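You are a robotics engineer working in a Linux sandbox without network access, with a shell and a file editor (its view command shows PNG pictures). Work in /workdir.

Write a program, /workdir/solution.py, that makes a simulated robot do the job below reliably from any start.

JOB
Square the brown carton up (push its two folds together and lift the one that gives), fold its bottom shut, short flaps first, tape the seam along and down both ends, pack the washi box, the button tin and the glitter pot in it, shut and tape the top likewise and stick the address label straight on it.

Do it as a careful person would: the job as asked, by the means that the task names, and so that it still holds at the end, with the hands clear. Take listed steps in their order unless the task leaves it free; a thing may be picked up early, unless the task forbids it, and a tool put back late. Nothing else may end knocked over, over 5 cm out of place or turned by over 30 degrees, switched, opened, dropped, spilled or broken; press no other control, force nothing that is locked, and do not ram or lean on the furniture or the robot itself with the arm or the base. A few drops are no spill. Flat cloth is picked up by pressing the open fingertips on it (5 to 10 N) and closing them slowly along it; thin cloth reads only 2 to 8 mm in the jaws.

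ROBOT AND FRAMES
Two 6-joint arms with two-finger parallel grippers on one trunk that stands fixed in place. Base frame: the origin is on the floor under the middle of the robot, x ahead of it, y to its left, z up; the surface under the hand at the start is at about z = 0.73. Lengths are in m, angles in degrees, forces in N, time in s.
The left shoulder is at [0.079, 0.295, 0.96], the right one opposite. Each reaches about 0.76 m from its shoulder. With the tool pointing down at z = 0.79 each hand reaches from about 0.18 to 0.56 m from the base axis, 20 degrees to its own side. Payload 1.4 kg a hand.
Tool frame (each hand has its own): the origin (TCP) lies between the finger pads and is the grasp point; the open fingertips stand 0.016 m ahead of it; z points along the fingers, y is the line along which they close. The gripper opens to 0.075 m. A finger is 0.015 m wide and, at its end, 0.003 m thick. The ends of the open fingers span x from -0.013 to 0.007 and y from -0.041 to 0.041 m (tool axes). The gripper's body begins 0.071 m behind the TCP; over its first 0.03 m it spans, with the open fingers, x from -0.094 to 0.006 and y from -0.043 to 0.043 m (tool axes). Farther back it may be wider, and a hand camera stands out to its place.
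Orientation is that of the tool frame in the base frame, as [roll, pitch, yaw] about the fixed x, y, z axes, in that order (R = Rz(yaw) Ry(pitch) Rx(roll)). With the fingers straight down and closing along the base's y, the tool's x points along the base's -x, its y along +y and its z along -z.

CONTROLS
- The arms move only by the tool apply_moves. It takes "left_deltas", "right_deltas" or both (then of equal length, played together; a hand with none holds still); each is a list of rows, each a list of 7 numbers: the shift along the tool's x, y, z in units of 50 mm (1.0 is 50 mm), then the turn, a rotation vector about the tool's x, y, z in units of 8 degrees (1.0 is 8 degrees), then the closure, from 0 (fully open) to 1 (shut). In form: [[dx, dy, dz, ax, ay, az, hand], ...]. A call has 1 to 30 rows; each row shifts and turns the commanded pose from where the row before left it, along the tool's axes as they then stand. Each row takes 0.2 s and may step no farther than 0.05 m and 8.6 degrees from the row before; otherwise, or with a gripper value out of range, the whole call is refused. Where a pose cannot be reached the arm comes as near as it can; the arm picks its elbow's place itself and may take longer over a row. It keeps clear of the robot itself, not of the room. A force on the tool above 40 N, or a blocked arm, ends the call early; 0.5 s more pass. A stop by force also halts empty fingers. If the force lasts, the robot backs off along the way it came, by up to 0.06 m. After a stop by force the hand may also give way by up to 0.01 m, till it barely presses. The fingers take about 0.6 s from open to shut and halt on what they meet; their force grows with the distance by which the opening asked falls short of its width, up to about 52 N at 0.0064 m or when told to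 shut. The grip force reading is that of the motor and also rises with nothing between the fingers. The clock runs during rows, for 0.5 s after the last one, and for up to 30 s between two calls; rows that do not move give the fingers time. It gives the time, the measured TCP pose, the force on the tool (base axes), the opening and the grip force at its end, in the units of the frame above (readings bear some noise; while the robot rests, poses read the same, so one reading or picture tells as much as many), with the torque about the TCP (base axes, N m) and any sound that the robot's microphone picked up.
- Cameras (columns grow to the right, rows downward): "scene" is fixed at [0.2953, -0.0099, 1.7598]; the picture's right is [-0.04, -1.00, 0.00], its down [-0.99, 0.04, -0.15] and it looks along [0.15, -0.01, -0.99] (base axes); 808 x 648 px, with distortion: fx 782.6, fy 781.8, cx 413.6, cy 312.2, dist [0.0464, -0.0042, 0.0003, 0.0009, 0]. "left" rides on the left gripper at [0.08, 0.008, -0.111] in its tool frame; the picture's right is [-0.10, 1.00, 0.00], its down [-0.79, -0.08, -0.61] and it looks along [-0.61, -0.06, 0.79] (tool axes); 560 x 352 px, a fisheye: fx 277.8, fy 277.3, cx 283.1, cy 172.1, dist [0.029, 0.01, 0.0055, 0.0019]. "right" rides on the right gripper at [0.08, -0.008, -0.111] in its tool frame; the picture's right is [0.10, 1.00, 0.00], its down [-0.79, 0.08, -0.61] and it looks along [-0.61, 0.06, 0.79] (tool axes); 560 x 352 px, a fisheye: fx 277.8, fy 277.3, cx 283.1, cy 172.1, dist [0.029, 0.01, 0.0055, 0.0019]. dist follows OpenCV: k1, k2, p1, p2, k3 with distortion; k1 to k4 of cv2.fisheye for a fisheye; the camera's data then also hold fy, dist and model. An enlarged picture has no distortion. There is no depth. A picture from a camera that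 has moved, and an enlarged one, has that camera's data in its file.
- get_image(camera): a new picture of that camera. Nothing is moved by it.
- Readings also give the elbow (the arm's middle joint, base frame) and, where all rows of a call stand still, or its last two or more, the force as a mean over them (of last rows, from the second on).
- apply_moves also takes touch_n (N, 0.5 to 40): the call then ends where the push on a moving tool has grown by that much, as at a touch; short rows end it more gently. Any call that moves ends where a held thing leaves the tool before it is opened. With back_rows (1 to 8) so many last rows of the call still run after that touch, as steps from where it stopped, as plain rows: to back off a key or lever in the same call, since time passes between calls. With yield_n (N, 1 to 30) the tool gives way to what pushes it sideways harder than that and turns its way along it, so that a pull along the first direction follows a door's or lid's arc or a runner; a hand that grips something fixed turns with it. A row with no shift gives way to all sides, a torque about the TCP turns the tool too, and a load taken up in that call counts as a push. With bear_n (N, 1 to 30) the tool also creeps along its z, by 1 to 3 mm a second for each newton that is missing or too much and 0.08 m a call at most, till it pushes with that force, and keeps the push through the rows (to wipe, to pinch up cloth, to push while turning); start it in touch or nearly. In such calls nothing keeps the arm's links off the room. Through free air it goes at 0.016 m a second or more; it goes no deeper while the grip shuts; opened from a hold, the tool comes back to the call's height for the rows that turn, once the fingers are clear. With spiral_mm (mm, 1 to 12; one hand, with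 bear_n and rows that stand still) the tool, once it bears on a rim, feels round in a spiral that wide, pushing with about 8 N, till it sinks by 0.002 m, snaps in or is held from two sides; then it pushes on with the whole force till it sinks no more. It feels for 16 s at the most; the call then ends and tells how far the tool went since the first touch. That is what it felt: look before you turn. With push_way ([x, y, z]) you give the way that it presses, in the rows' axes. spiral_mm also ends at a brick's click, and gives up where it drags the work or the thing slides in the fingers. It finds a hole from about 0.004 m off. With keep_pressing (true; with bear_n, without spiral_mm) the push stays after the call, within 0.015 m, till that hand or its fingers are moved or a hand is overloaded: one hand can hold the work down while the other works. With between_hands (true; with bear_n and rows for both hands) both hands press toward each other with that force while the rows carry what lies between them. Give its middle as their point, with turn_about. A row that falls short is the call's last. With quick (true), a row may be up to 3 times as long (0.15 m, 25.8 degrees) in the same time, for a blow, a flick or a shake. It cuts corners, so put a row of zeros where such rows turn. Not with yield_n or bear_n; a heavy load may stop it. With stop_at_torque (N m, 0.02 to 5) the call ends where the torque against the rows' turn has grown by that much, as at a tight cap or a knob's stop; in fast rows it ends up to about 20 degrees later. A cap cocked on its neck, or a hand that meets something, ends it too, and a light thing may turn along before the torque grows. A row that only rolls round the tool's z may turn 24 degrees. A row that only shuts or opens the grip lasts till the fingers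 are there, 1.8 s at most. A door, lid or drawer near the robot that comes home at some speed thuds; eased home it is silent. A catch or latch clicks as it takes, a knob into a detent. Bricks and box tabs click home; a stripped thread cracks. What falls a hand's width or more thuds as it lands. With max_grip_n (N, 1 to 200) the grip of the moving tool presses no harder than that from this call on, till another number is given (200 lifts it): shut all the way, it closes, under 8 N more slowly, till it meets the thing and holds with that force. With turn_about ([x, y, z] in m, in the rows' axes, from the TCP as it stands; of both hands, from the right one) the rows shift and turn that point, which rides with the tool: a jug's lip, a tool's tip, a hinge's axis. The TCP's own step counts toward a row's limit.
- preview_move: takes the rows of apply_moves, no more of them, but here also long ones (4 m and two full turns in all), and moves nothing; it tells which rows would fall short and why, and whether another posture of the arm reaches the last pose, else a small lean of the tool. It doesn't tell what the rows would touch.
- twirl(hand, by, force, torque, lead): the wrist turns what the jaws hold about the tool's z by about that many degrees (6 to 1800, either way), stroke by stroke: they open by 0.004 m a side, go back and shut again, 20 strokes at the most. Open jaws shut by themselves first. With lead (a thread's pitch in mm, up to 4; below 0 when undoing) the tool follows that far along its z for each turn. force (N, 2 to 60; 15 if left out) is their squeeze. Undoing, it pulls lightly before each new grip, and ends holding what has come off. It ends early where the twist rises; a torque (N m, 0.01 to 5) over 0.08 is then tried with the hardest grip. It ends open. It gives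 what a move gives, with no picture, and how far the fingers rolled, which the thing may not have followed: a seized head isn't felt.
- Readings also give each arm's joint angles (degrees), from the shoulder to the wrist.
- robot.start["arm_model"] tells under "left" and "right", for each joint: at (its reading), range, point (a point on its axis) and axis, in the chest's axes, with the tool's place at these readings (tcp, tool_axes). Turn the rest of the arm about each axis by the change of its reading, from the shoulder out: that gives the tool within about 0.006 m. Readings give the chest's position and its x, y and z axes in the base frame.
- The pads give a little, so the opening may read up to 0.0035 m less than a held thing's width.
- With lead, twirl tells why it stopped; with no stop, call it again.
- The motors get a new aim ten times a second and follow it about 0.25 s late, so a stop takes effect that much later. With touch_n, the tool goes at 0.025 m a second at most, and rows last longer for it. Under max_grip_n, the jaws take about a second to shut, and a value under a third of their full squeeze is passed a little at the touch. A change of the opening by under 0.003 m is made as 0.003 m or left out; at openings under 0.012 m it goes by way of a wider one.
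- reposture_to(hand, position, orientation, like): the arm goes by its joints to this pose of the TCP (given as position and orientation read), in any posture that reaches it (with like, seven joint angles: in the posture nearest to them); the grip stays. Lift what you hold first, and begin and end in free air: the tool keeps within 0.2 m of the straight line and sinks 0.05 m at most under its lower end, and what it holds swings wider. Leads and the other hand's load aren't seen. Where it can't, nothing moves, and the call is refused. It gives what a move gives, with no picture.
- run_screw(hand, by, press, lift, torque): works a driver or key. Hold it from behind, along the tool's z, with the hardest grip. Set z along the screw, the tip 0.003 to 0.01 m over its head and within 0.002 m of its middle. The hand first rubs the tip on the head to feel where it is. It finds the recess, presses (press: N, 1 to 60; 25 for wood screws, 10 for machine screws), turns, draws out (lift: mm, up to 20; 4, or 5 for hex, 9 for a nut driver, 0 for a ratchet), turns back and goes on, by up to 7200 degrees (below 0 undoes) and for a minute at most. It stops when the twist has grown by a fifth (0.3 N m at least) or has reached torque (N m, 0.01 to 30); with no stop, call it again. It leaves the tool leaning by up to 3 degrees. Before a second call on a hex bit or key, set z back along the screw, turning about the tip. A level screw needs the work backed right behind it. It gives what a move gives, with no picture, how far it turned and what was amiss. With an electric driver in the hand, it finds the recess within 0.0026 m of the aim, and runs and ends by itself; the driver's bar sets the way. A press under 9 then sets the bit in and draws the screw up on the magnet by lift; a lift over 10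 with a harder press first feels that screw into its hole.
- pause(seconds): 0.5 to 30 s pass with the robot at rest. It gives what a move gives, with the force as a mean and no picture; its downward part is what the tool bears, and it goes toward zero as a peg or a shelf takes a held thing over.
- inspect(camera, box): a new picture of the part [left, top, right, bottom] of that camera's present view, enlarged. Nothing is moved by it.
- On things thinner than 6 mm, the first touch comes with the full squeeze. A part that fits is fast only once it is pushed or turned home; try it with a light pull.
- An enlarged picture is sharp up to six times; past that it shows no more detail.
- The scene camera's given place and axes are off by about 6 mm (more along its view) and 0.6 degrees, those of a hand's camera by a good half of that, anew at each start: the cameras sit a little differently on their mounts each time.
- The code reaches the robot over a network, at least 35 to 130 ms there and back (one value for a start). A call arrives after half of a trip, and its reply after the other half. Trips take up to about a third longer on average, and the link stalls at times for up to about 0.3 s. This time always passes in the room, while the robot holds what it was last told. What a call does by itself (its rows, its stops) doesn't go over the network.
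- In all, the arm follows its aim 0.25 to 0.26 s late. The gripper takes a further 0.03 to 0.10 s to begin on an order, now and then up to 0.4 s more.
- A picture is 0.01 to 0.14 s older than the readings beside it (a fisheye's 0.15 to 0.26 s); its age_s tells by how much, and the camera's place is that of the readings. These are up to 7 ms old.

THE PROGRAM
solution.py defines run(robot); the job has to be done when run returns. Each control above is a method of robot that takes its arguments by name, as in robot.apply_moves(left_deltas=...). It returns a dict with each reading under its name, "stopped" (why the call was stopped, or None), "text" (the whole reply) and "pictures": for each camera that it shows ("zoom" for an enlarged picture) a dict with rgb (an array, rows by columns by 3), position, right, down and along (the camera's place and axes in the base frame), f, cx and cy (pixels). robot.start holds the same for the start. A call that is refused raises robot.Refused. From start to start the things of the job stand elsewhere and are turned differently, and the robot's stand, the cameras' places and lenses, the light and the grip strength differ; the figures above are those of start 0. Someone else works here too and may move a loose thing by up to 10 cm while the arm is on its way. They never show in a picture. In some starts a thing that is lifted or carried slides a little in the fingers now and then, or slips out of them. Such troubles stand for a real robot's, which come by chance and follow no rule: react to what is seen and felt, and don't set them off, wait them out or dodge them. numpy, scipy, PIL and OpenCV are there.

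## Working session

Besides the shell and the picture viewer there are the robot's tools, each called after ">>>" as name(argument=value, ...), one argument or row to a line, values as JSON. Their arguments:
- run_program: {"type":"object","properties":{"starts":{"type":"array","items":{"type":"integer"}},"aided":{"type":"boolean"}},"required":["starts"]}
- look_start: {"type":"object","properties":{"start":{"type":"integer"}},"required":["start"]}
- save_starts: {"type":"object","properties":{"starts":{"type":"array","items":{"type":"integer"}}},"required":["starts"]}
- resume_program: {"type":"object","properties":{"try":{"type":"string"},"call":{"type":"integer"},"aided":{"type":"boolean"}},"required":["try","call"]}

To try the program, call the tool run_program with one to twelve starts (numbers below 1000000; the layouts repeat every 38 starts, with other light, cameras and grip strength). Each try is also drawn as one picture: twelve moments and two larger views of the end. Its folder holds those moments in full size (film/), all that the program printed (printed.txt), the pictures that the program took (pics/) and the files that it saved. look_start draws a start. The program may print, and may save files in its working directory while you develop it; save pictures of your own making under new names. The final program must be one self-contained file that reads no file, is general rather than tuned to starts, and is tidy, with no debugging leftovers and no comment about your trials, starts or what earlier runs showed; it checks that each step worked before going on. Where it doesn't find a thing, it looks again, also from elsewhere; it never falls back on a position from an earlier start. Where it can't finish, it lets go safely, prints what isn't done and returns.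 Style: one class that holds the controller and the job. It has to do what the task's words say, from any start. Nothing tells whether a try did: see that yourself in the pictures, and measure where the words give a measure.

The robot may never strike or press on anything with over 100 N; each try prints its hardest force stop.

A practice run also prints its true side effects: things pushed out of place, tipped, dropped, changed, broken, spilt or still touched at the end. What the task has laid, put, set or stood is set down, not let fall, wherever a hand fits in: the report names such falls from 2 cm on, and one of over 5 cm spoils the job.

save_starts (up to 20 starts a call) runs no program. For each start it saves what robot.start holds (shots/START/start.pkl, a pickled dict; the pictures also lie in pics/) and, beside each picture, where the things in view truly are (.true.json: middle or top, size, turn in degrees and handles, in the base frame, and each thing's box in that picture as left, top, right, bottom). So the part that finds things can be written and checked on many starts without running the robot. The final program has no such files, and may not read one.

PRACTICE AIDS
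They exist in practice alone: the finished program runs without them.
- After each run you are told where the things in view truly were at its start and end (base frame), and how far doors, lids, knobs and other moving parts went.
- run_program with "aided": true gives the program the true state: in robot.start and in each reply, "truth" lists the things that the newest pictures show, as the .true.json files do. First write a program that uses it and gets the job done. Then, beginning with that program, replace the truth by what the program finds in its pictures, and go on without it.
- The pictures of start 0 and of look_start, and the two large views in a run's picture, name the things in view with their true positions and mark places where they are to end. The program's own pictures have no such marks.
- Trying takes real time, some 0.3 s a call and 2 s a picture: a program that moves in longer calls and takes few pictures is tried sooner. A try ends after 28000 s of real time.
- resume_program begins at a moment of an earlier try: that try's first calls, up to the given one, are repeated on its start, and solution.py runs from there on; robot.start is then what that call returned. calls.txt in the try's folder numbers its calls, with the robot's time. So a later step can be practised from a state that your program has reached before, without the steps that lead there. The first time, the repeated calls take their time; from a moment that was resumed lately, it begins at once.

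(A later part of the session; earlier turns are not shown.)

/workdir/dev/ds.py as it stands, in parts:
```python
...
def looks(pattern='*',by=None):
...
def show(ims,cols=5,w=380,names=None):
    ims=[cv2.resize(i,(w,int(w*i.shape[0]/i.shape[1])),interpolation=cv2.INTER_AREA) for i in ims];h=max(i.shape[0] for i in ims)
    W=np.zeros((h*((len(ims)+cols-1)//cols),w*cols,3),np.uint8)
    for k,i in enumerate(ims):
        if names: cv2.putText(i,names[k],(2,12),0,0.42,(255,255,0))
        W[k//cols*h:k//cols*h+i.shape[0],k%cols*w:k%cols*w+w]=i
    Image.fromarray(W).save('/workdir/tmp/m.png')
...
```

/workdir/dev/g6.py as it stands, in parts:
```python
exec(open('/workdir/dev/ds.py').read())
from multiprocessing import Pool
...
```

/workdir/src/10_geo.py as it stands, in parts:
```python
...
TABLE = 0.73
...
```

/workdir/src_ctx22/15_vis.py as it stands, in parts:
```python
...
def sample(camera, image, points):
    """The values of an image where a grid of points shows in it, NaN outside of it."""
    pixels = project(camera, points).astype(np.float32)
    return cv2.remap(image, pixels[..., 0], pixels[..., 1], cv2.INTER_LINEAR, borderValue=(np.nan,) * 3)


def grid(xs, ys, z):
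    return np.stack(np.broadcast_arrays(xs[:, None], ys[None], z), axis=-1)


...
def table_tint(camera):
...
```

>>> run_program(
  starts=[242,243,244,245,246,247,248,249,250,251,252,253],
  aided=true,
)

```text
start 242: the program ran to its end; ended at 1895 s after 1121 calls; force stops 1, the hardest at 40 N; side effects: none; picture: runs/152_start242/film.png
truly, at the start (base frame, m): brown carton middle [0.557, -0.138, 0.732], turned -121.0 degrees; washi box middle [0.439, 0.096, 0.75], turned -79.0 degrees; brown carton inside top [0.521, -0.117, 0.813], turned -121.0 degrees; button tin middle [0.511, 0.16, 0.752], turned -66.0 degrees; glitter pot middle [0.532, 0.073, 0.761], turned -76.0 degrees; address label middle [0.636, 0.144, 0.811], turned -76.0 degrees; brown carton back bottom flap middle [0.399, -0.231, 0.741], turned to 0.0 degrees (shut 90.0, open 0.0); brown carton right bottom flap middle [0.387, -0.259, 0.735], turned to -0.0 degrees (shut 90.0, open 0.0); brown carton front bottom flap middle [0.48, -0.093, 0.732], turned to 0.0 degrees (shut 90.0, open 0.0); brown carton left bottom flap middle [0.499, -0.069, 0.738], turned to 0.0 degrees (shut 90.0, open 0.0); card mat middle [0.566, 0.127, 0.733], turned -76.0 degrees; brown carton back wall middle [0.475, -0.276, 0.741], turned to 178.0 degrees (shut 90.0, open 0.0); brown carton left wall middle [0.572, -0.112, 0.738], turned to 2.0 degrees (shut 90.0, open 0.0); label feeder middle [0.661, 0.15, 0.773], turned -76.0 degrees; brown carton back top flap middle [0.552, -0.321, 0.741], turned to 0.0 degrees (shut 90.0, open 0.0); brown carton front top flap middle [0.633, -0.183, 0.732], turned to 0.0 degrees (shut 90.0, open 0.0)
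truly, at the end (base frame, m): brown carton middle [0.558, -0.119, 0.78], turned -74.0 degrees; brown carton inside top [0.479, -0.142, 0.738], turned -74.0 degrees; glitter pot middle [0.444, -0.156, 0.759], turned 166.0 degrees; address label middle [0.636, 0.144, 0.811], turned -76.0 degrees
truly, parts that move: brown carton back bottom flap turns from 90 (shut) to 0 (open) degrees: 0 at the start, -17.4 to 90.4 on the way, 90 at the end; brown carton right bottom flap turns from 90 (shut) to 0 (open) degrees: -0 at the start, -0.4 to 147.1 on the way, 89.9 at the end; brown carton front bottom flap turns from 90 (shut) to 0 (open) degrees: 0 at the start, -5.4 to 90.5 on the way, 90 at the end; brown carton left bottom flap turns from 90 (shut) to 0 (open) degrees: 0 at the start, 0 to 163.9 on the way, 89.7 at the end; brown carton back wall turns from 90 (shut) to 0 (open) degrees: 178 at the start, 45 to 178 on the way, 92.2 at the end; brown carton left wall turns from 90 (shut) to 0 (open) degrees: 2 at the start, 2 to 135 on the way, 87.8 at the end; brown carton back top flap turns from 90 (shut) to 0 (open) degrees: 0 at the start, -3.8 to 90.3 on the way, 90.3 at the end; brown carton front top flap turns from 90 (shut) to 0 (open) degrees: 0 at the start, -3.6 to 90.3 on the way, 90.3 at the end
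STOP moving the tape gun did not work

start 243: the program ran to its end; ended at 4 s after 2 calls; force stops 0; side effects: none; picture: runs/152_start243/film.png
truly, at the start (base frame, m): brown carton middle [0.434, -0.145, 0.732], turned -90.0 degrees; washi box middle [0.461, 0.101, 0.75], turned -81.0 degrees; brown carton inside top [0.391, -0.145, 0.813], turned -90.0 degrees; button tin middle [0.535, 0.163, 0.752], turned -68.0 degrees; glitter pot middle [0.553, 0.075, 0.761], turned -78.0 degrees; address label middle [0.658, 0.143, 0.811], turned -78.0 degrees; brown carton front bottom flap middle [0.345, -0.145, 0.732], turned to 0.0 degrees (shut 90.0, open 0.0); brown carton back bottom flap middle [0.345, -0.305, 0.741], turned to 0.0 degrees (shut 90.0, open 0.0); brown carton left bottom flap middle [0.349, -0.115, 0.738], turned to 0.0 degrees (shut 90.0, open 0.0); brown carton back wall middle [0.434, -0.305, 0.741], turned to 178.0 degrees (shut 90.0, open 0.0); brown carton left wall middle [0.434, -0.115, 0.738], turned to 2.0 degrees (shut 90.0, open 0.0); brown carton front top flap middle [0.522, -0.145, 0.732], turned to 0.0 degrees (shut 90.0, open 0.0); brown carton left top flap middle [0.518, -0.115, 0.738], turned to 0.0 degrees (shut 90.0, open 0.0); brown carton back top flap middle [0.522, -0.305, 0.741], turned to 0.0 degrees (shut 90.0, open 0.0); card mat middle [0.588, 0.128, 0.733], turned -78.0 degrees; red tape gun middle [0.453, -0.54, 0.759], turned 0.0 degrees
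truly, at the end (base frame, m): brown carton middle [0.434, -0.145, 0.732], turned -90.0 degrees; washi box middle [0.461, 0.101, 0.75], turned -81.0 degrees; brown carton inside top [0.391, -0.145, 0.813], turned -90.0 degrees; button tin middle [0.535, 0.163, 0.752], turned -68.0 degrees; glitter pot middle [0.553, 0.075, 0.761], turned -78.0 degrees; address label middle [0.658, 0.143, 0.811], turned -78.0 degrees
truly, parts that move: brown carton front bottom flap turns from 90 (shut) to 0 (open) degrees: 0 at the start, 0 to 0 on the way, 0 at the end; brown carton back bottom flap turns from 90 (shut) to 0 (open) degrees: 0 at the start, 0 to 0 on the way, 0 at the end; brown carton left bottom flap turns from 90 (shut) to 0 (open) degrees: 0 at the start, 0 to 0 on the way, 0 at the end; brown carton back wall turns from 90 (shut) to 0 (open) degrees: 178 at the start, 178 to 178 on the way, 178 at the end; brown carton left wall turns from 90 (shut) to 0 (open) degrees: 2 at the start, 2 to 2 on the way, 2 at the end; brown carton front top flap turns from 90 (shut) to 0 (open) degrees: 0 at the start, 0 to 0 on the way, 0 at the end; brown carton left top flap turns from 90 (shut) to 0 (open) degrees: 0 at the start, 0 to 0 on the way, 0 at the end; brown carton back top flap turns from 90 (shut) to 0 (open) degrees: 0 at the start, 0 to 0 on the way, 0 at the end
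CRASH ValueError('attempt to get argmax of an empty sequence') (57, '_wrapfunc')

start 244: the program ran to its end; ended at 1684 s after 901 calls; force stops 0; side effects: none; picture: runs/152_start244/film.png
truly, at the start (base frame, m): brown carton middle [0.384, -0.13, 0.732], turned -91.0 degrees; washi box middle [0.348, 0.21, 0.75], turned -100.0 degrees; brown carton inside top [0.342, -0.129, 0.813], turned -91.0 degrees; button tin middle [0.438, 0.243, 0.752], turned -87.0 degrees; glitter pot middle [0.427, 0.154, 0.761], turned -97.0 degrees; address label middle [0.549, 0.184, 0.811], turned -97.0 degrees; brown carton left bottom flap middle [0.3, -0.098, 0.738], turned to 0.0 degrees (shut 90.0, open 0.0); brown carton left wall middle [0.385, -0.1, 0.738], turned to 2.0 degrees (shut 90.0, open 0.0); brown carton front bottom flap middle [0.296, -0.128, 0.732], turned to 0.0 degrees (shut 90.0, open 0.0); card mat middle [0.477, 0.193, 0.733], turned -97.0 degrees; brown carton left top flap middle [0.47, -0.102, 0.738], turned to 0.0 degrees (shut 90.0, open 0.0); brown carton front top flap middle [0.473, -0.132, 0.732], turned to 0.0 degrees (shut 90.0, open 0.0); label feeder middle [0.574, 0.181, 0.773], turned -97.0 degrees; brown carton back bottom flap middle [0.292, -0.288, 0.741], turned to 0.0 degrees (shut 90.0, open 0.0); brown carton back wall middle [0.381, -0.29, 0.741], turned to 178.0 degrees (shut 90.0, open 0.0); brown carton back top flap middle [0.47, -0.292, 0.741], turned to 0.0 degrees (shut 90.0, open 0.0)
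truly, at the end (base frame, m): brown carton middle [0.501, -0.097, 0.78], turned -62.0 degrees; brown carton inside top [0.428, -0.135, 0.738], turned -62.0 degrees; glitter pot middle [0.402, -0.146, 0.758], turned -105.0 degrees; address label middle [0.41, -0.159, 0.83], turned -154.0 degrees; card mat middle [0.477, 0.193, 0.733], turned -97.0 degrees; label feeder middle [0.574, 0.181, 0.773], turned -97.0 degrees; brown carton left wall middle [0.377, -0.039, 0.78], turned to 87.9 degrees (shut 90.0, open 0.0); brown carton left top flap middle [0.398, -0.074, 0.824], turned to 90.0 degrees (shut 90.0, open 0.0)
truly, parts that move: brown carton left bottom flap turns from 90 (shut) to 0 (open) degrees: 0 at the start, 0 to 160.4 on the way, 89.7 at the end; brown carton left wall turns from 90 (shut) to 0 (open) degrees: 2 at the start, 2 to 135 on the way, 87.9 at the end; brown carton front bottom flap turns from 90 (shut) to 0 (open) degrees: 0 at the start, -1.5 to 90.5 on the way, 90 at the end; brown carton left top flap turns from 90 (shut) to 0 (open) degrees: 0 at the start, 0 to 115.5 on the way, 90 at the end; brown carton front top flap turns from 90 (shut) to 0 (open) degrees: 0 at the start, -1.7 to 90.3 on the way, 90.2 at the end; brown carton back bottom flap turns from 90 (shut) to 0 (open) degrees: 0 at the start, -18.3 to 90.4 on the way, 90 at the end; brown carton back wall turns from 90 (shut) to 0 (open) degrees: 178 at the start, 45 to 178 on the way, 92.1 at the end; brown carton back top flap turns from 90 (shut) to 0 (open) degrees: 0 at the start, -11.4 to 90.3 on the way, 90.3 at the end

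start 245: the program ran to its end; ended at 1550 s after 885 calls; force stops 1, the hardest at 45 N; side effects: none; picture: runs/152_start245/film.png
truly, at the start (base frame, m): brown carton middle [0.412, -0.113, 0.732], turned -88.0 degrees; washi box middle [0.315, 0.128, 0.75], turned -73.0 degrees; brown carton inside top [0.37, -0.114, 0.813], turned -88.0 degrees; button tin middle [0.38, 0.199, 0.752], turned -60.0 degrees; glitter pot middle [0.41, 0.114, 0.761], turned -70.0 degrees; address label middle [0.505, 0.196, 0.811], turned -70.0 degrees; brown carton front bottom flap middle [0.323, -0.115, 0.732], turned to 0.0 degrees (shut 90.0, open 0.0); brown carton left bottom flap middle [0.326, -0.085, 0.738], turned to 0.0 degrees (shut 90.0, open 0.0); brown carton left wall middle [0.411, -0.083, 0.738], turned to 2.0 degrees (shut 90.0, open 0.0); brown carton back bottom flap middle [0.327, -0.275, 0.741], turned to 0.0 degrees (shut 90.0, open 0.0); brown carton back wall middle [0.416, -0.273, 0.741], turned to 178.0 degrees (shut 90.0, open 0.0); brown carton left top flap middle [0.496, -0.08, 0.738], turned to 0.0 degrees (shut 90.0, open 0.0); brown carton front top flap middle [0.501, -0.11, 0.732], turned to 0.0 degrees (shut 90.0, open 0.0); brown carton back top flap middle [0.505, -0.27, 0.741], turned to 0.0 degrees (shut 90.0, open 0.0); card mat middle [0.437, 0.172, 0.733], turned -70.0 degrees; label feeder middle [0.53, 0.205, 0.773], turned -70.0 degrees
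truly, at the end (base frame, m): brown carton middle [0.502, -0.102, 0.78], turned -64.0 degrees; brown carton inside top [0.429, -0.138, 0.738], turned -64.0 degrees; glitter pot middle [0.404, -0.143, 0.758], turned 162.0 degrees; address label middle [0.395, -0.159, 0.83], turned -154.0 degrees; card mat middle [0.438, 0.171, 0.733], turned -70.0 degrees; label feeder middle [0.53, 0.205, 0.773], turned -70.0 degrees; brown carton left wall middle [0.381, -0.04, 0.78], turned to 87.8 degrees (shut 90.0, open 0.0); brown carton left top flap middle [0.4, -0.076, 0.824], turned to 89.9 degrees (shut 90.0, open 0.0)
truly, parts that move: brown carton front bottom flap turns from 90 (shut) to 0 (open) degrees: 0 at the start, -4.7 to 90.4 on the way, 90 at the end; brown carton left bottom flap turns from 90 (shut) to 0 (open) degrees: 0 at the start, 0 to 153.4 on the way, 89.7 at the end; brown carton left wall turns from 90 (shut) to 0 (open) degrees: 2 at the start, 2 to 135 on the way, 87.8 at the end; brown carton back bottom flap turns from 90 (shut) to 0 (open) degrees: 0 at the start, -10 to 90.5 on the way, 90 at the end; brown carton back wall turns from 90 (shut) to 0 (open) degrees: 178 at the start, 45 to 178 on the way, 92.2 at the end; brown carton left top flap turns from 90 (shut) to 0 (open) degrees: 0 at the start, 0 to 115.7 on the way, 89.9 at the end; brown carton front top flap turns from 90 (shut) to 0 (open) degrees: 0 at the start, -4.5 to 90.3 on the way, 90.2 at the end; brown carton back top flap turns from 90 (shut) to 0 (open) degrees: 0 at the start, -5 to 90.3 on the way, 90.2 at the end

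start 246: the program ran to its end; ended at 1426 s after 757 calls; force stops 0; side effects: none; picture: runs/152_start246/film.png
truly, at the start (base frame, m): brown carton middle [0.516, -0.13, 0.732], turned -99.0 degrees; washi box middle [0.482, 0.313, 0.75], turned -162.0 degrees; brown carton inside top [0.475, -0.123, 0.813], turned -99.0 degrees; button tin middle [0.554, 0.25, 0.752], turned -149.0 degrees; glitter pot middle [0.47, 0.218, 0.761], turned -159.0 degrees; address label middle [0.553, 0.124, 0.811], turned -159.0 degrees; brown carton left bottom flap middle [0.437, -0.086, 0.738], turned to 0.0 degrees (shut 90.0, open 0.0); brown carton front bottom flap middle [0.429, -0.115, 0.732], turned to 0.0 degrees (shut 90.0, open 0.0); brown carton back bottom flap middle [0.403, -0.273, 0.741], turned to 0.0 degrees (shut 90.0, open 0.0); card mat middle [0.528, 0.192, 0.733], turned -159.0 degrees; label feeder middle [0.562, 0.1, 0.773], turned -159.0 degrees; brown carton left wall middle [0.521, -0.1, 0.738], turned to 2.0 degrees (shut 90.0, open 0.0); brown carton back wall middle [0.491, -0.288, 0.741], turned to 178.0 degrees (shut 90.0, open 0.0); brown carton left top flap middle [0.605, -0.114, 0.738], turned to 0.0 degrees (shut 90.0, open 0.0)
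truly, at the end (base frame, m): brown carton middle [0.56, -0.142, 0.78], turned -75.0 degrees; glitter pot middle [0.434, -0.192, 0.754], turned -67.0 degrees; address label middle [0.517, -0.161, 0.83], turned -162.0 degrees; card mat middle [0.528, 0.192, 0.733], turned -159.0 degrees; label feeder middle [0.563, 0.101, 0.773], turned -159.0 degrees
truly, parts that move: brown carton left bottom flap turns from 90 (shut) to 0 (open) degrees: 0 at the start, 0 to 167.2 on the way, 89.7 at the end; brown carton front bottom flap turns from 90 (shut) to 0 (open) degrees: 0 at the start, -1.5 to 90.8 on the way, 90 at the end; brown carton back bottom flap turns from 90 (shut) to 0 (open) degrees: 0 at the start, -12.3 to 90.6 on the way, 90 at the end; brown carton left wall turns from 90 (shut) to 0 (open) degrees: 2 at the start, 2 to 135 on the way, 87.9 at the end; brown carton back wall turns from 90 (shut) to 0 (open) degrees: 178 at the start, 45 to 178 on the way, 92.1 at the end; brown carton left top flap turns from 90 (shut) to 0 (open) degrees: 0 at the start, 0 to 112.4 on the way, 90 at the end; brown carton front top flap turns from 90 (shut) to 0 (open) degrees: 0 at the start, -1.5 to 90.3 on the way, 90.3 at the end; brown carton back top flap turns from 90 (shut) to 0 (open) degrees: 0 at the start, -5.4 to 90.3 on the way, 90.2 at the end

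start 247: the program ran to its end; ended at 1551 s after 858 calls; force stops 0; side effects: none; picture: runs/152_start247/film.png
truly, at the start (base frame, m): washi box middle [0.45, 0.261, 0.75], turned -157.0 degrees; brown carton inside top [0.491, -0.195, 0.813], turned -90.0 degrees; button tin middle [0.528, 0.204, 0.752], turned -144.0 degrees; glitter pot middle [0.447, 0.165, 0.761], turned -154.0 degrees; address label middle [0.539, 0.08, 0.811], turned -154.0 degrees; brown carton left bottom flap middle [0.449, -0.165, 0.738], turned to 0.0 degrees (shut 90.0, open 0.0); brown carton front bottom flap middle [0.445, -0.195, 0.732], turned to 0.0 degrees (shut 90.0, open 0.0); brown carton left wall middle [0.534, -0.165, 0.738], turned to 2.0 degrees (shut 90.0, open 0.0); card mat middle [0.507, 0.144, 0.733], turned -154.0 degrees; label feeder middle [0.55, 0.056, 0.773], turned -154.0 degrees; brown carton back bottom flap middle [0.445, -0.355, 0.741], turned to 0.0 degrees (shut 90.0, open 0.0); brown carton back wall middle [0.534, -0.355, 0.741], turned to 178.0 degrees (shut 90.0, open 0.0); brown carton left top flap middle [0.619, -0.165, 0.738], turned to 0.0 degrees (shut 90.0, open 0.0); brown carton front top flap middle [0.622, -0.195, 0.732], turned to 0.0 degrees (shut 90.0, open 0.0)
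truly, at the end (base frame, m): brown carton middle [0.561, -0.196, 0.78], turned -78.0 degrees; glitter pot middle [0.449, -0.207, 0.761], turned 176.0 degrees; address label middle [0.525, -0.206, 0.83], turned -164.0 degrees; card mat middle [0.508, 0.145, 0.733], turned -154.0 degrees
truly, parts that move: brown carton left bottom flap turns from 90 (shut) to 0 (open) degrees: 0 at the start, 0 to 160.1 on the way, 89.7 at the end; brown carton front bottom flap turns from 90 (shut) to 0 (open) degrees: 0 at the start, -0.8 to 90.5 on the way, 90 at the end; brown carton left wall turns from 90 (shut) to 0 (open) degrees: 2 at the start, 2 to 135 on the way, 88 at the end; brown carton back bottom flap turns from 90 (shut) to 0 (open) degrees: 0 at the start, -17.9 to 90.4 on the way, 90 at the end; brown carton back wall turns from 90 (shut) to 0 (open) degrees: 178 at the start, 45 to 178 on the way, 92 at the end; brown carton left top flap turns from 90 (shut) to 0 (open) degrees: 0 at the start, 0 to 116.3 on the way, 90 at the end; brown carton front top flap turns from 90 (shut) to 0 (open) degrees: 0 at the start, -8.1 to 90.3 on the way, 90.3 at the end; brown carton back top flap turns from 90 (shut) to 0 (open) degrees: 0 at the start, -2.5 to 90.3 on the way, 90.2 at the end

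start 248: the program ran to its end; ended at 1511 s after 889 calls; force stops 0; side effects: none; picture: runs/152_start248/film.png
truly, at the start (base frame, m): brown carton middle [0.414, -0.196, 0.732], turned -73.0 degrees; washi box middle [0.435, 0.305, 0.75], turned -173.0 degrees; brown carton inside top [0.374, -0.208, 0.813], turned -73.0 degrees; button tin middle [0.494, 0.23, 0.752], turned -160.0 degrees; glitter pot middle [0.406, 0.214, 0.761], turned -170.0 degrees; address label middle [0.47, 0.107, 0.811], turned -170.0 degrees; brown carton left bottom flap middle [0.324, -0.192, 0.738], turned to 0.0 degrees (shut 90.0, open 0.0); brown carton front bottom flap middle [0.329, -0.221, 0.732], turned to 0.0 degrees (shut 90.0, open 0.0); brown carton left wall middle [0.405, -0.167, 0.738], turned to 2.0 degrees (shut 90.0, open 0.0); label feeder middle [0.475, 0.081, 0.773], turned -170.0 degrees; brown carton left top flap middle [0.487, -0.143, 0.738], turned to 0.0 degrees (shut 90.0, open 0.0); brown carton front top flap middle [0.499, -0.171, 0.732], turned to 0.0 degrees (shut 90.0, open 0.0); card mat middle [0.458, 0.178, 0.733], turned -170.0 degrees; brown carton back bottom flap middle [0.375, -0.375, 0.741], turned to 0.0 degrees (shut 90.0, open 0.0); brown carton back wall middle [0.46, -0.349, 0.741], turned to 178.0 degrees (shut 90.0, open 0.0); brown carton right bottom flap middle [0.387, -0.402, 0.735], turned to -0.0 degrees (shut 90.0, open 0.0)
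truly, at the end (base frame, m): brown carton middle [0.521, -0.187, 0.78], turned -69.0 degrees; glitter pot middle [0.417, -0.219, 0.758], turned 79.0 degrees; address label middle [0.487, -0.19, 0.83], turned -160.0 degrees; card mat middle [0.46, 0.176, 0.733], turned -169.0 degrees; label feeder middle [0.48, 0.08, 0.773], turned -168.0 degrees
truly, parts that move: brown carton left bottom flap turns from 90 (shut) to 0 (open) degrees: 0 at the start, 0 to 158.2 on the way, 89.7 at the end; brown carton front bottom flap turns from 90 (shut) to 0 (open) degrees: 0 at the start, 0 to 91 on the way, 90 at the end; brown carton left wall turns from 90 (shut) to 0 (open) degrees: 2 at the start, 2 to 135 on the way, 92 at the end; brown carton left top flap turns from 90 (shut) to 0 (open) degrees: 0 at the start, 0 to 116.4 on the way, 90 at the end; brown carton front top flap turns from 90 (shut) to 0 (open) degrees: 0 at the start, -6.3 to 90.3 on the way, 90.3 at the end; brown carton back bottom flap turns from 90 (shut) to 0 (open) degrees: 0 at the start, -10.9 to 91.1 on the way, 90 at the end; brown carton back wall turns from 90 (shut) to 0 (open) degrees: 178 at the start, 45 to 178 on the way, 88 at the end; brown carton right bottom flap turns from 90 (shut) to 0 (open) degrees: -0 at the start, -0 to 155.4 on the way, 89.7 at the end

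start 249: the program ran to its end; ended at 1383 s after 772 calls; force stops 0; side effects: none; picture: runs/152_start249/film.png
truly, at the start (base frame, m): brown carton middle [0.385, -0.198, 0.732], turned -71.0 degrees; washi box middle [0.514, 0.149, 0.75], turned 110.0 degrees; brown carton inside top [0.345, -0.212, 0.813], turned -71.0 degrees; button tin middle [0.453, 0.074, 0.752], turned 123.0 degrees; glitter pot middle [0.418, 0.157, 0.761], turned 113.0 degrees; address label middle [0.328, 0.07, 0.811], turned 113.0 degrees; brown carton left bottom flap middle [0.295, -0.198, 0.738], turned to 0.0 degrees (shut 90.0, open 0.0); brown carton front bottom flap middle [0.301, -0.228, 0.732], turned to 0.0 degrees (shut 90.0, open 0.0); brown carton left wall middle [0.375, -0.17, 0.738], turned to 2.0 degrees (shut 90.0, open 0.0); label feeder middle [0.304, 0.06, 0.773], turned 113.0 degrees; brown carton left top flap middle [0.455, -0.142, 0.738], turned to 0.0 degrees (shut 90.0, open 0.0); brown carton front top flap middle [0.469, -0.169, 0.732], turned to 0.0 degrees (shut 90.0, open 0.0); brown carton back bottom flap middle [0.353, -0.379, 0.741], turned to 0.0 degrees (shut 90.0, open 0.0); brown carton back wall middle [0.437, -0.349, 0.741], turned to 178.0 degrees (shut 90.0, open 0.0); card mat middle [0.394, 0.098, 0.733], turned 113.0 degrees; brown carton back top flap middle [0.521, -0.32, 0.741], turned to 0.0 degrees (shut 90.0, open 0.0)
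truly, at the end (base frame, m): brown carton middle [0.518, -0.199, 0.78], turned -83.0 degrees; glitter pot middle [0.41, -0.206, 0.758], turned -83.0 degrees; address label middle [0.404, -0.208, 0.83], turned -174.0 degrees; label feeder middle [0.303, 0.059, 0.773], turned 112.0 degrees; card mat middle [0.394, 0.096, 0.733], turned 113.0 degrees
truly, parts that move: brown carton left bottom flap turns from 90 (shut) to 0 (open) degrees: 0 at the start, 0 to 164.1 on the way, 89.7 at the end; brown carton front bottom flap turns from 90 (shut) to 0 (open) degrees: 0 at the start, -1.7 to 90.7 on the way, 90 at the end; brown carton left wall turns from 90 (shut) to 0 (open) degrees: 2 at the start, 2 to 135 on the way, 90 at the end; brown carton left top flap turns from 90 (shut) to 0 (open) degrees: 0 at the start, 0 to 113.2 on the way, 90 at the end; brown carton front top flap turns from 90 (shut) to 0 (open) degrees: 0 at the start, -2 to 90.3 on the way, 90.2 at the end; brown carton back bottom flap turns from 90 (shut) to 0 (open) degrees: 0 at the start, -21.6 to 90.5 on the way, 90 at the end; brown carton back wall turns from 90 (shut) to 0 (open) degrees: 178 at the start, 45 to 178 on the way, 90 at the end; brown carton back top flap turns from 90 (shut) to 0 (open) degrees: 0 at the start, -5.4 to 90.3 on the way, 90.3 at the end

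start 250: the program ran to its end; ended at 1506 s after 839 calls; force stops 0; side effects: none; picture: runs/152_start250/film.png
truly, at the start (base frame, m): washi box middle [0.57, 0.227, 0.75], turned -108.0 degrees; brown carton inside top [0.442, -0.094, 0.813], turned -91.0 degrees; button tin middle [0.664, 0.248, 0.752], turned -95.0 degrees; glitter pot middle [0.641, 0.162, 0.761], turned -105.0 degrees; address label middle [0.765, 0.175, 0.811], turned -105.0 degrees; brown carton left bottom flap middle [0.4, -0.063, 0.738], turned to 0.0 degrees (shut 90.0, open 0.0); brown carton front bottom flap middle [0.395, -0.093, 0.732], turned to 0.0 degrees (shut 90.0, open 0.0); brown carton left wall middle [0.485, -0.064, 0.738], turned to 2.0 degrees (shut 90.0, open 0.0); brown carton back bottom flap middle [0.393, -0.253, 0.741], turned to 0.0 degrees (shut 90.0, open 0.0); brown carton right bottom flap middle [0.397, -0.283, 0.735], turned to -0.0 degrees (shut 90.0, open 0.0); brown carton back wall middle [0.482, -0.254, 0.741], turned to 178.0 degrees (shut 90.0, open 0.0); brown carton left top flap middle [0.57, -0.065, 0.738], turned to 0.0 degrees (shut 90.0, open 0.0); brown carton front top flap middle [0.573, -0.095, 0.732], turned to 0.0 degrees (shut 90.0, open 0.0); brown carton right wall middle [0.482, -0.284, 0.735], turned to 2.0 degrees (shut 90.0, open 0.0); brown carton back top flap middle [0.571, -0.255, 0.741], turned to 0.0 degrees (shut 90.0, open 0.0); brown carton right top flap middle [0.567, -0.285, 0.735], turned to -0.0 degrees (shut 90.0, open 0.0)
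truly, at the end (base frame, m): brown carton middle [0.543, -0.093, 0.78], turned -56.0 degrees; glitter pot middle [0.448, -0.154, 0.759], turned -127.0 degrees; address label middle [0.439, -0.162, 0.83], turned -146.0 degrees
truly, parts that move: brown carton left bottom flap turns from 90 (shut) to 0 (open) degrees: 0 at the start, 0 to 162.7 on the way, 89.7 at the end; brown carton front bottom flap turns from 90 (shut) to 0 (open) degrees: 0 at the start, -4.5 to 90.6 on the way, 90 at the end; brown carton left wall turns from 90 (shut) to 0 (open) degrees: 2 at the start, 2 to 135 on the way, 88 at the end; brown carton back bottom flap turns from 90 (shut) to 0 (open) degrees: 0 at the start, -21 to 90.4 on the way, 90 at the end; brown carton right bottom flap turns from 90 (shut) to 0 (open) degrees: -0 at the start, -0 to 153.5 on the way, 89.7 at the end; brown carton back wall turns from 90 (shut) to 0 (open) degrees: 178 at the start, 45 to 178 on the way, 92 at the end; brown carton left top flap turns from 90 (shut) to 0 (open) degrees: 0 at the start, 0 to 112.8 on the way, 89.9 at the end; brown carton front top flap turns from 90 (shut) to 0 (open) degrees: 0 at the start, -2.9 to 90.3 on the way, 90.2 at the end

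start 251: the program ran to its end; ended at 1494 s after 852 calls; force stops 2, the hardest at 176 N; side effects: none; picture: runs/152_start251/film.png
truly, at the start (base frame, m): washi box middle [0.744, 0.171, 0.75], turned 117.0 degrees; brown carton inside top [0.441, -0.195, 0.813], turned -90.0 degrees; button tin middle [0.693, 0.09, 0.752], turned 130.0 degrees; glitter pot middle [0.648, 0.167, 0.761], turned 120.0 degrees; address label middle [0.57, 0.07, 0.811], turned 120.0 degrees; brown carton left bottom flap middle [0.399, -0.165, 0.738], turned to 0.0 degrees (shut 90.0, open 0.0); brown carton front bottom flap middle [0.395, -0.195, 0.732], turned to 0.0 degrees (shut 90.0, open 0.0); brown carton left wall middle [0.484, -0.165, 0.738], turned to 2.0 degrees (shut 90.0, open 0.0); brown carton back bottom flap middle [0.395, -0.355, 0.741], turned to 0.0 degrees (shut 90.0, open 0.0); brown carton right bottom flap middle [0.399, -0.385, 0.735], turned to -0.0 degrees (shut 90.0, open 0.0); brown carton back wall middle [0.484, -0.355, 0.741], turned to 178.0 degrees (shut 90.0, open 0.0); label feeder middle [0.547, 0.057, 0.773], turned 120.0 degrees; brown carton left top flap middle [0.568, -0.165, 0.738], turned to 0.0 degrees (shut 90.0, open 0.0); brown carton front top flap middle [0.572, -0.195, 0.732], turned to 0.0 degrees (shut 90.0, open 0.0); brown carton right wall middle [0.484, -0.385, 0.735], turned to 2.0 degrees (shut 90.0, open 0.0); brown carton back top flap middle [0.572, -0.355, 0.741], turned to 0.0 degrees (shut 90.0, open 0.0)
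truly, at the end (base frame, m): brown carton middle [0.545, -0.183, 0.78], turned -75.0 degrees; washi box middle [0.482, -0.172, 0.751], turned -76.0 degrees; address label middle [0.57, 0.071, 0.811], turned 120.0 degrees
truly, parts that move: brown carton left bottom flap turns from 90 (shut) to 0 (open) degrees: 0 at the start, 0 to 167.7 on the way, 89.7 at the end; brown carton front bottom flap turns from 90 (shut) to 0 (open) degrees: 0 at the start, -3.5 to 90.6 on the way, 90 at the end; brown carton left wall turns from 90 (shut) to 0 (open) degrees: 2 at the start, 2 to 135 on the way, 87.8 at the end; brown carton back bottom flap turns from 90 (shut) to 0 (open) degrees: 0 at the start, -14.2 to 90.3 on the way, 90 at the end; brown carton right bottom flap turns from 90 (shut) to 0 (open) degrees: -0 at the start, -0 to 142.8 on the way, 89.7 at the end; brown carton back wall turns from 90 (shut) to 0 (open) degrees: 178 at the start, 45 to 178 on the way, 92.2 at the end; brown carton left top flap turns from 90 (shut) to 0 (open) degrees: 0 at the start, 0 to 121.4 on the way, 90 at the end; brown carton front top flap turns from 90 (shut) to 0 (open) degrees: 0 at the start, -1.7 to 90.3 on the way, 90.3 at the end
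STOP moving the tape gun did not work

start 252: the program ran to its end; ended at 1418 s after 740 calls; force stops 0; side effects: none; picture: runs/152_start252/film.png
truly, at the start (base frame, m): brown carton middle [0.402, -0.185, 0.732], turned -92.0 degrees; washi box middle [0.672, 0.053, 0.75], turned 57.0 degrees; brown carton inside top [0.36, -0.184, 0.813], turned -92.0 degrees; button tin middle [0.576, 0.057, 0.752], turned 70.0 degrees; glitter pot middle [0.621, 0.135, 0.761], turned 60.0 degrees; address label middle [0.497, 0.155, 0.811], turned 60.0 degrees; brown carton left bottom flap middle [0.318, -0.152, 0.738], turned to 0.0 degrees (shut 90.0, open 0.0); brown carton front bottom flap middle [0.313, -0.182, 0.732], turned to 0.0 degrees (shut 90.0, open 0.0); brown carton left wall middle [0.403, -0.155, 0.738], turned to 2.0 degrees (shut 90.0, open 0.0); brown carton back bottom flap middle [0.308, -0.342, 0.741], turned to 0.0 degrees (shut 90.0, open 0.0); brown carton back wall middle [0.396, -0.345, 0.741], turned to 178.0 degrees (shut 90.0, open 0.0); brown carton left top flap middle [0.488, -0.158, 0.738], turned to 0.0 degrees (shut 90.0, open 0.0); brown carton front top flap middle [0.491, -0.188, 0.732], turned to 0.0 degrees (shut 90.0, open 0.0); brown carton back top flap middle [0.485, -0.348, 0.741], turned to 0.0 degrees (shut 90.0, open 0.0); label feeder middle [0.475, 0.168, 0.773], turned 60.0 degrees; card mat middle [0.56, 0.118, 0.733], turned 60.0 degrees
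truly, at the end (base frame, m): brown carton middle [0.514, -0.166, 0.78], turned -74.0 degrees; washi box middle [0.456, -0.151, 0.751], turned 104.0 degrees; brown carton inside top [0.435, -0.188, 0.738], turned -74.0 degrees; glitter pot middle [0.387, -0.191, 0.759], turned 96.0 degrees; address label middle [0.403, -0.199, 0.83], turned 12.0 degrees; label feeder middle [0.475, 0.168, 0.773], turned 60.0 degrees
truly, parts that move: brown carton left bottom flap turns from 90 (shut) to 0 (open) degrees: 0 at the start, 0 to 159.9 on the way, 89.7 at the end; brown carton front bottom flap turns from 90 (shut) to 0 (open) degrees: 0 at the start, -1.7 to 90.5 on the way, 90 at the end; brown carton left wall turns from 90 (shut) to 0 (open) degrees: 2 at the start, 2 to 135 on the way, 91.7 at the end; brown carton back bottom flap turns from 90 (shut) to 0 (open) degrees: 0 at the start, -19.9 to 90.6 on the way, 90 at the end; brown carton back wall turns from 90 (shut) to 0 (open) degrees: 178 at the start, 45 to 178 on the way, 88.3 at the end; brown carton left top flap turns from 90 (shut) to 0 (open) degrees: 0 at the start, 0 to 115.1 on the way, 89.9 at the end; brown carton front top flap turns from 90 (shut) to 0 (open) degrees: 0 at the start, -5.5 to 90.3 on the way, 90.1 at the end; brown carton back top flap turns from 90 (shut) to 0 (open) degrees: 0 at the start, -0.9 to 90.3 on the way, 90.2 at the end

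start 253: the program ran to its end; ended at 2048 s after 1103 calls; force stops 0; side effects: none; picture: runs/152_start253/film.png
truly, at the start (base frame, m): brown carton middle [0.53, -0.116, 0.732], turned -98.0 degrees; washi box middle [0.419, 0.287, 0.75], turned -134.0 degrees; brown carton inside top [0.489, -0.11, 0.813], turned -98.0 degrees; button tin middle [0.513, 0.266, 0.752], turned -121.0 degrees; glitter pot middle [0.454, 0.198, 0.761], turned -131.0 degrees; address label middle [0.572, 0.155, 0.811], turned -131.0 degrees; brown carton front bottom flap middle [0.442, -0.104, 0.732], turned to 0.0 degrees (shut 90.0, open 0.0); brown carton left bottom flap middle [0.45, -0.075, 0.738], turned to 0.0 degrees (shut 90.0, open 0.0); brown carton back bottom flap middle [0.421, -0.262, 0.741], turned to 0.0 degrees (shut 90.0, open 0.0); brown carton left wall middle [0.535, -0.086, 0.738], turned to 2.0 degrees (shut 90.0, open 0.0); brown carton back wall middle [0.509, -0.275, 0.741], turned to 178.0 degrees (shut 90.0, open 0.0); card mat middle [0.517, 0.203, 0.733], turned -131.0 degrees; label feeder middle [0.591, 0.138, 0.773], turned -131.0 degrees; brown carton left top flap middle [0.619, -0.098, 0.738], turned to 0.0 degrees (shut 90.0, open 0.0); brown carton front top flap middle [0.618, -0.128, 0.732], turned to 0.0 degrees (shut 90.0, open 0.0); brown carton back top flap middle [0.597, -0.287, 0.741], turned to 0.0 degrees (shut 90.0, open 0.0)
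truly, at the end (base frame, m): brown carton middle [0.534, -0.079, 0.78], turned -51.0 degrees; washi box middle [0.457, -0.101, 0.751], turned -53.0 degrees; brown carton inside top [0.47, -0.13, 0.738], turned -51.0 degrees; button tin middle [0.525, -0.155, 0.753], turned -180.0 degrees; glitter pot middle [0.425, -0.159, 0.754], turned 134.0 degrees; address label middle [0.616, 0.126, 0.811], turned -131.0 degrees; card mat middle [0.559, 0.175, 0.733], turned -131.0 degrees; brown carton left wall middle [0.402, -0.045, 0.78], turned to 88.1 degrees (shut 90.0, open 0.0)
truly, parts that move: brown carton front bottom flap turns from 90 (shut) to 0 (open) degrees: 0 at the start, -1.5 to 90.6 on the way, 90 at the end; brown carton left bottom flap turns from 90 (shut) to 0 (open) degrees: 0 at the start, 0 to 168.6 on the way, 89.7 at the end; brown carton back bottom flap turns from 90 (shut) to 0 (open) degrees: 0 at the start, -22.4 to 90.5 on the way, 90 at the end; brown carton left wall turns from 90 (shut) to 0 (open) degrees: 2 at the start, 2 to 135 on the way, 88.1 at the end; brown carton back wall turns from 90 (shut) to 0 (open) degrees: 178 at the start, 45 to 178 on the way, 91.9 at the end; brown carton left top flap turns from 90 (shut) to 0 (open) degrees: 0 at the start, -1.3 to 135.6 on the way, 88.7 at the end; brown carton front top flap turns from 90 (shut) to 0 (open) degrees: 0 at the start, -7.1 to 90.3 on the way, 53.2 at the end; brown carton back top flap turns from 90 (shut) to 0 (open) degrees: 0 at the start, -14 to 90.3 on the way, 52.7 at the end
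STOP sticking the label on did not work
```

```bash
cd /workdir && dev/keep.sh >/dev/null 2>&1; cat runs/152_start243/log.txt | tail -22 | cut -c1-200; cat src/15_vis.py; for s in 242 251 253; do echo == $s; grep -n "trouble\|taped\|drag \|gun [fo][ln][ i]\|gun None" runs/152_start$s/log.txt | cut -c1-120 | head -40; done
```

```text
  1 4 park:sw r [  11 -592 1040] e [3 3 0] [1 0 0] F [ 0 -2  3] o 75 m 32 
      wall 2 B [0,-999,0,0] T [0,-999,0,0] [0.391,-0.145,0.813] -90.0 0
  2 get_image scene
Traceback (most recent call last):
  File "solution.py", line 2087, in go
    for k in steps: getattr(s,k)() if isinstance(k,str) else k()
                    ~~~~~~~~~~~~^^
  File "solution.py", line 1841, in prepare
    self.survey()
    ~~~~~~~~~~~^^
  File "solution.py", line 817, in survey
    self.edge, self.things['wall'], self.things['leaflet'] = find_room(camera, left_view)
                                                             ~~~~~~~~~^^^^^^^^^^^^^^^^^^^
  File "solution.py", line 285, in find_room
    rows, columns = np.nonzero(parts == np.argmax(np.bincount(parts.ravel())[1:]) + 1)
                                        ~~~~~~~~~^^^^^^^^^^^^^^^^^^^^^^^^^^^^^^^^
ValueError: attempt to get argmax of an empty sequence



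def project(camera, points):
    way = np.asarray(points, float) - camera['position']
    x, y, z = (way @ camera[axis] for axis in ('right', 'down', 'along'))
    k, z = camera.get('dist'), np.maximum(z, 0.01)
    if camera.get('model') == 'fisheye':
        radius = np.hypot(x, y) + 1e-9
        angle = np.arctan2(radius, z)
        scale = angle * np.polyval([*k[::-1], 1], angle**2) / radius
    else:
        square = (x * x + y * y) / z**2
        scale = (1 if k is None else 1 + k[0] * square + k[1] * square**2) / z
    return np.stack([camera['cx'] + camera['f'] * scale * x, camera['cy'] + camera.get('fy', camera['f']) * scale * y], axis=-1)


def sample(camera, image, points):
    """The values of an image where a grid of points shows in it, NaN outside of it."""
    pixels = project(camera, points).astype(np.float32)
    return cv2.remap(image, pixels[..., 0], pixels[..., 1], cv2.INTER_LINEAR, borderValue=(np.nan,) * 3)


def grid(xs, ys, z):
    return np.stack(np.broadcast_arrays(xs[:, None], ys[None], z), axis=-1)


def tints(rgb):
    """For each pixel, the logarithms of red over green, of green over blue, and of green."""
    red, green, blue = cv2.split(np.log(cv2.GaussianBlur(rgb.astype(np.float32), (0, 0), 0.8) + 4))
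    return cv2.merge([red - green, green - blue, green])


def table_tint(camera):
    seen = sample(camera, tints(camera['rgb']), grid(np.arange(0.37, 0.72, 0.005), np.arange(-0.7, 0.42, 0.005), TABLE))
    seen = seen[seen[..., 2] > np.nanpercentile(seen[..., 2], 90) - 0.6]
    tint = np.median(seen, axis=0)
    for _ in range(8):
        tint = np.median(seen[np.linalg.norm(seen[:, :2] - tint[:2], axis=1) < 0.08], axis=0)
    return tint


def steps(profile, width):
    """For each place of a profile, the mean of the values after it less that of the ones before."""
    return ndimage.correlate1d(profile, np.repeat([-1, 1], width) / width, mode='nearest')


def wood_end(camera, edge):
    """How far to the left a picture shows the table."""
    ys = np.arange(0.2, 0.7, 0.004)
    seen = sample(camera, camera['tints'], grid(np.arange(edge, edge + 0.4, 0.004), ys, TABLE))
    wood = (abs(seen[..., 0] + seen[..., 1]) < 0.09) & (seen[..., 2] > -0.5)
    return ys[wood.sum(axis=0) > 10].max(initial=0)


def find_room(camera, left_view):
    """The table's front edge, and the wall and the standing leaflet as blocks."""
    xs, ys = np.arange(0.1, 1.0, 0.004), np.arange(-0.5, 0.7, 0.004)
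    seen = sample(camera, camera['tints'], grid(xs, ys, TABLE))
    warmth, light = seen[..., 0] + seen[..., 1], seen[..., 2]
    rise = np.nan_to_num(steps(light.T, 3).T.clip(-0.2, 0.2) * (ndimage.shift(warmth, (-3, 0), order=0) > -0.1))
    edge = xs[np.argmax(rise[:, ys < 0.4].sum(axis=1) * (xs > 0.16) * (xs < 0.42))]
    wall = max(0.41, wood_end(camera, edge), wood_end(left_view, edge) - 0.025)
    white = (warmth < -0.15) & (light > -0.45) & (abs(xs - edge - 0.475) < 0.155)[:, None] & (ys < wall - 0.25)
    parts, _ = ndimage.label(ndimage.binary_opening(white, np.ones((3, 3))))
    rows, columns = np.nonzero(parts == np.argmax(np.bincount(parts.ravel())[1:]) + 1)
    hull = cv2.approxPolyDP(cv2.convexHull(np.float32([xs[rows], ys[columns]]).T.copy()), 0.008, True)[:, 0]
    left, right = max(zip(hull, np.roll(hull, -1, axis=0)), key=lambda ends: ends[0][1] - ends[1][1])
    yaw = np.degrees(np.arctan2(right[0] - left[0], left[1] - right[1]))
    leaflet = Block(np.r_[left, TABLE + 0.28] + turn(Z, yaw) @ [0.12, -0.21, 0], yaw, (0.22, 0.42, 0.28))
    return edge, Block(np.array([0.5, wall + 0.06, 1.5]), 0, (1.5, 0.2, 1)), leaflet
== 242
371:      trouble taping stopped in row 1 (left hand): the force on the tool passed its limit a
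397:      taped False [0.61] 0
466:      trouble taping stopped in row 1 (right hand): the held thing left the tool; the comma
482:      taped False [0.65] 0
489:      gun on its roll [ 593 -658] 112 err [-8 13  0] 0 90
494:      gun on its roll [ 594 -673] 111 err [-7 -2  0] -1 90
495:      drag right [ 555 -551  833] [75 29  0] 0 12
517:      drag right [ 588 -540  784] [-164   58    0] 0 16
536:      gun None true [ 520 -604  759] 99.0 0
638:      taped False [0.9] 12
727:      taped True [0.94, 1.0, 1.0] -12
849:      taped True [0.97, 1.0, 1.0] -12
1257:      trouble taping stopped in row 10 (right hand): the held thing left the tool; the comm
1272:      taped True [1.0, 1.0, 1.0] -12
1331:      gun on its roll [ 560 -717] 101 err [-17   7   0] -5 90
1336:      gun on its roll [ 569 -726] 105 err [-8 -2  0] -1 90
1337:      drag right [ 543 -601  833] [77 21  0] 0 12
1360:      drag right [ 580 -593  784] [-156  113    0] 0 16
1381:      drag right [ 463 -485  784] [-39   7   0] 0 16
1400:      gun None true [ 515 -618  759] 96.0 0
1411:      drag right [ 460 -480  784] [-36   2   0] 0 16
1431:      gun on its roll [ 501 -599] 107 err [-13  19   3] 11 0
1442:      drag right [ 458 -479  784] [-34   0   0] 0 16
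1463:      drag right [ 459 -483  784] [-35   5   0] 0 16
1482:      gun None true [ 517 -617  759] 96.0 0
1493:      drag right [ 462 -478  784] [-38  -1   0] 0 16
1513:      gun None true [ 516 -616  759] 96.0 0
1524:      drag right [ 459 -478  784] [-35  -1   0] 0 16
1544:      gun on its roll [ 502 -597] 108 err [-13  19   3] 12 0
1555:      drag right [ 458 -477  784] [-34  -2   0] 0 16
1575:      gun None true [ 517 -616  759] 96.0 0
1586:      drag right [ 462 -477  784] [-38  -2   0] 0 16
1606:      gun None true [ 516 -616  759] 96.0 0
== 251
399:      taped True [1.0, 1.0, 1.0] 0
546:      taped True [1.0, 1.0, 1.0] 0
655:      drag left [694  84 768] [-50  87   0] -90 5
750:      drag left [775 204 752] [-61 -22   0] -90 0
962:      trouble taping stopped in row 10 (left hand): the force on the tool passed its limit 
977:      taped True [1.0, 1.0, 1.0] 0
1036:      gun on its roll [ 630 -650] 125 err [ 1 14  0] 4 90
1041:      gun on its roll [ 634 -661] 123 err [5 3 0] 2 90
1042:      drag right [ 558 -558  833] [-67 -43   0] 0 12
1057:      gun flipped [ 576 -682] 125 err [1 5 1] 4 176
1061:      gun flipped [ 576 -686] 125 err [1 2 1] 4 176
1062:      drag right [ 527 -567  784] [-139   86    0] 0 16
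1077:      gun flipped [ 466 -616] 126 err [6 5 1] 4 176
1082:      gun flipped [ 448 -615] 126 err [-12   6   1] 4 176
1090:      trouble moving the tape gun stopped in row 17 (right hand): the force on the tool passed its limit
1100:      gun None
1104:      gun None true [ 389 -741  762] -64.0 90
1108:      gun None
1112:      gun None
1116:      gun on its roll [ 387 -746] -57 err [-2 -5  0] 7 90
1120:      gun on its roll [ 380 -754] -59 err [ -9 -13   0] 5 90
1121:      drag right [ 453 -859  833] [68 42  0] 0 12
1136:      gun on its roll [ 385 -766] -58 err [ -4 -25   0] 6 90
1140:      gun on its roll [ 379 -752] -58 err [-10 -11   0] 6 90
1141:      drag right [ 452 -856  833] [68 42  0] 0 12
1156:      gun on its roll [ 382 -760] -58 err [ -7 -19   0] 6 90
1160:      gun on its roll [ 380 -754] -58 err [ -9 -13   0] 6 90
1161:      drag right [ 455 -858  833] [68 42  0] 0 12
1176:      gun on its roll [ 386 -769] -58 err [ -2 -28   0] 6 90
1180:      gun on its roll [ 379 -753] -58 err [ -9 -12   0] 6 90
1181:      drag right [ 453 -857  833] [68 42  0] 0 12
1195:      gun on its roll [ 382 -762] -58 err [ -6 -21   0] 6 90
1199:      gun on its roll [ 381 -755] -58 err [ -7 -14   0] 6 90
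1200:      drag right [ 455 -859  833] [68 42  0] 0 12
1215:      gun on its roll [ 384 -765] -58 err [ -4 -24   0] 6 90
1219:      gun on its roll [ 379 -754] -58 err [ -9 -13   0] 6 90
1220:      drag right [ 454 -858  833] [68 42  0] 0 12
1233:      gun on its roll [ 381 -760] -58 err [ -7 -19   0] 6 90
1237:      gun on its roll [ 380 -754] -58 err [ -8 -13   0] 6 90
1238:      drag right [ 454 -858  833] [68 42  0] 0 12
== 253
377:      taped False [0.35] 0
453:      taped False [0.74] 0
524:      taped True [1.0, 0.98, 1.0] 12
649:      taped True [1.0, 1.0, 1.0] 12
1053:      trouble taping stopped in row 1 (right hand): the held thing left the tool; the comma
1070:      taped False [0.26] 12
1110:      trouble taping the roller did not get over the edge
1132:      taped True [1.0, 1.0, 0.0] 12
1226:      trouble taping the roller did not get over the edge
1248:      taped False [1.0, 0.94, 0.0] 12
1289:      trouble taping the roller did not get over the edge
1311:      taped True [1.0, 1.0, 0.0] 12
1468:      trouble sticking the label on a pose was out of reach
1634:      trouble sticking the label on a pose was out of reach
```

```bash
cd /workdir && python3 - <<'E'
exec(open('/workdir/dev/ds.py').read())
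d=next(looks('152_start243'));c=d['camera']
xs, ys = np.arange(0.1, 1.0, 0.004), np.arange(-0.5, 0.7, 0.004)
seen = sample(c, c['tints'], grid(xs, ys, TABLE))
w,l=seen[...,0]+seen[...,1],seen[...,2]
f=lambda a,lo,hi:np.repeat(np.uint8(np.clip((np.nan_to_num(a)-lo)/(hi-lo),0,1)*255)[::-1,::-1,None],3,2).copy()
show([c['rgb'],f(w,-.4,.2),f(l,-1,.5)],3,600);print(c['position'],table_tint(c))
E
```

```text
[ 0.242 -0.149  1.701] [0.    0.001 5.553]
```

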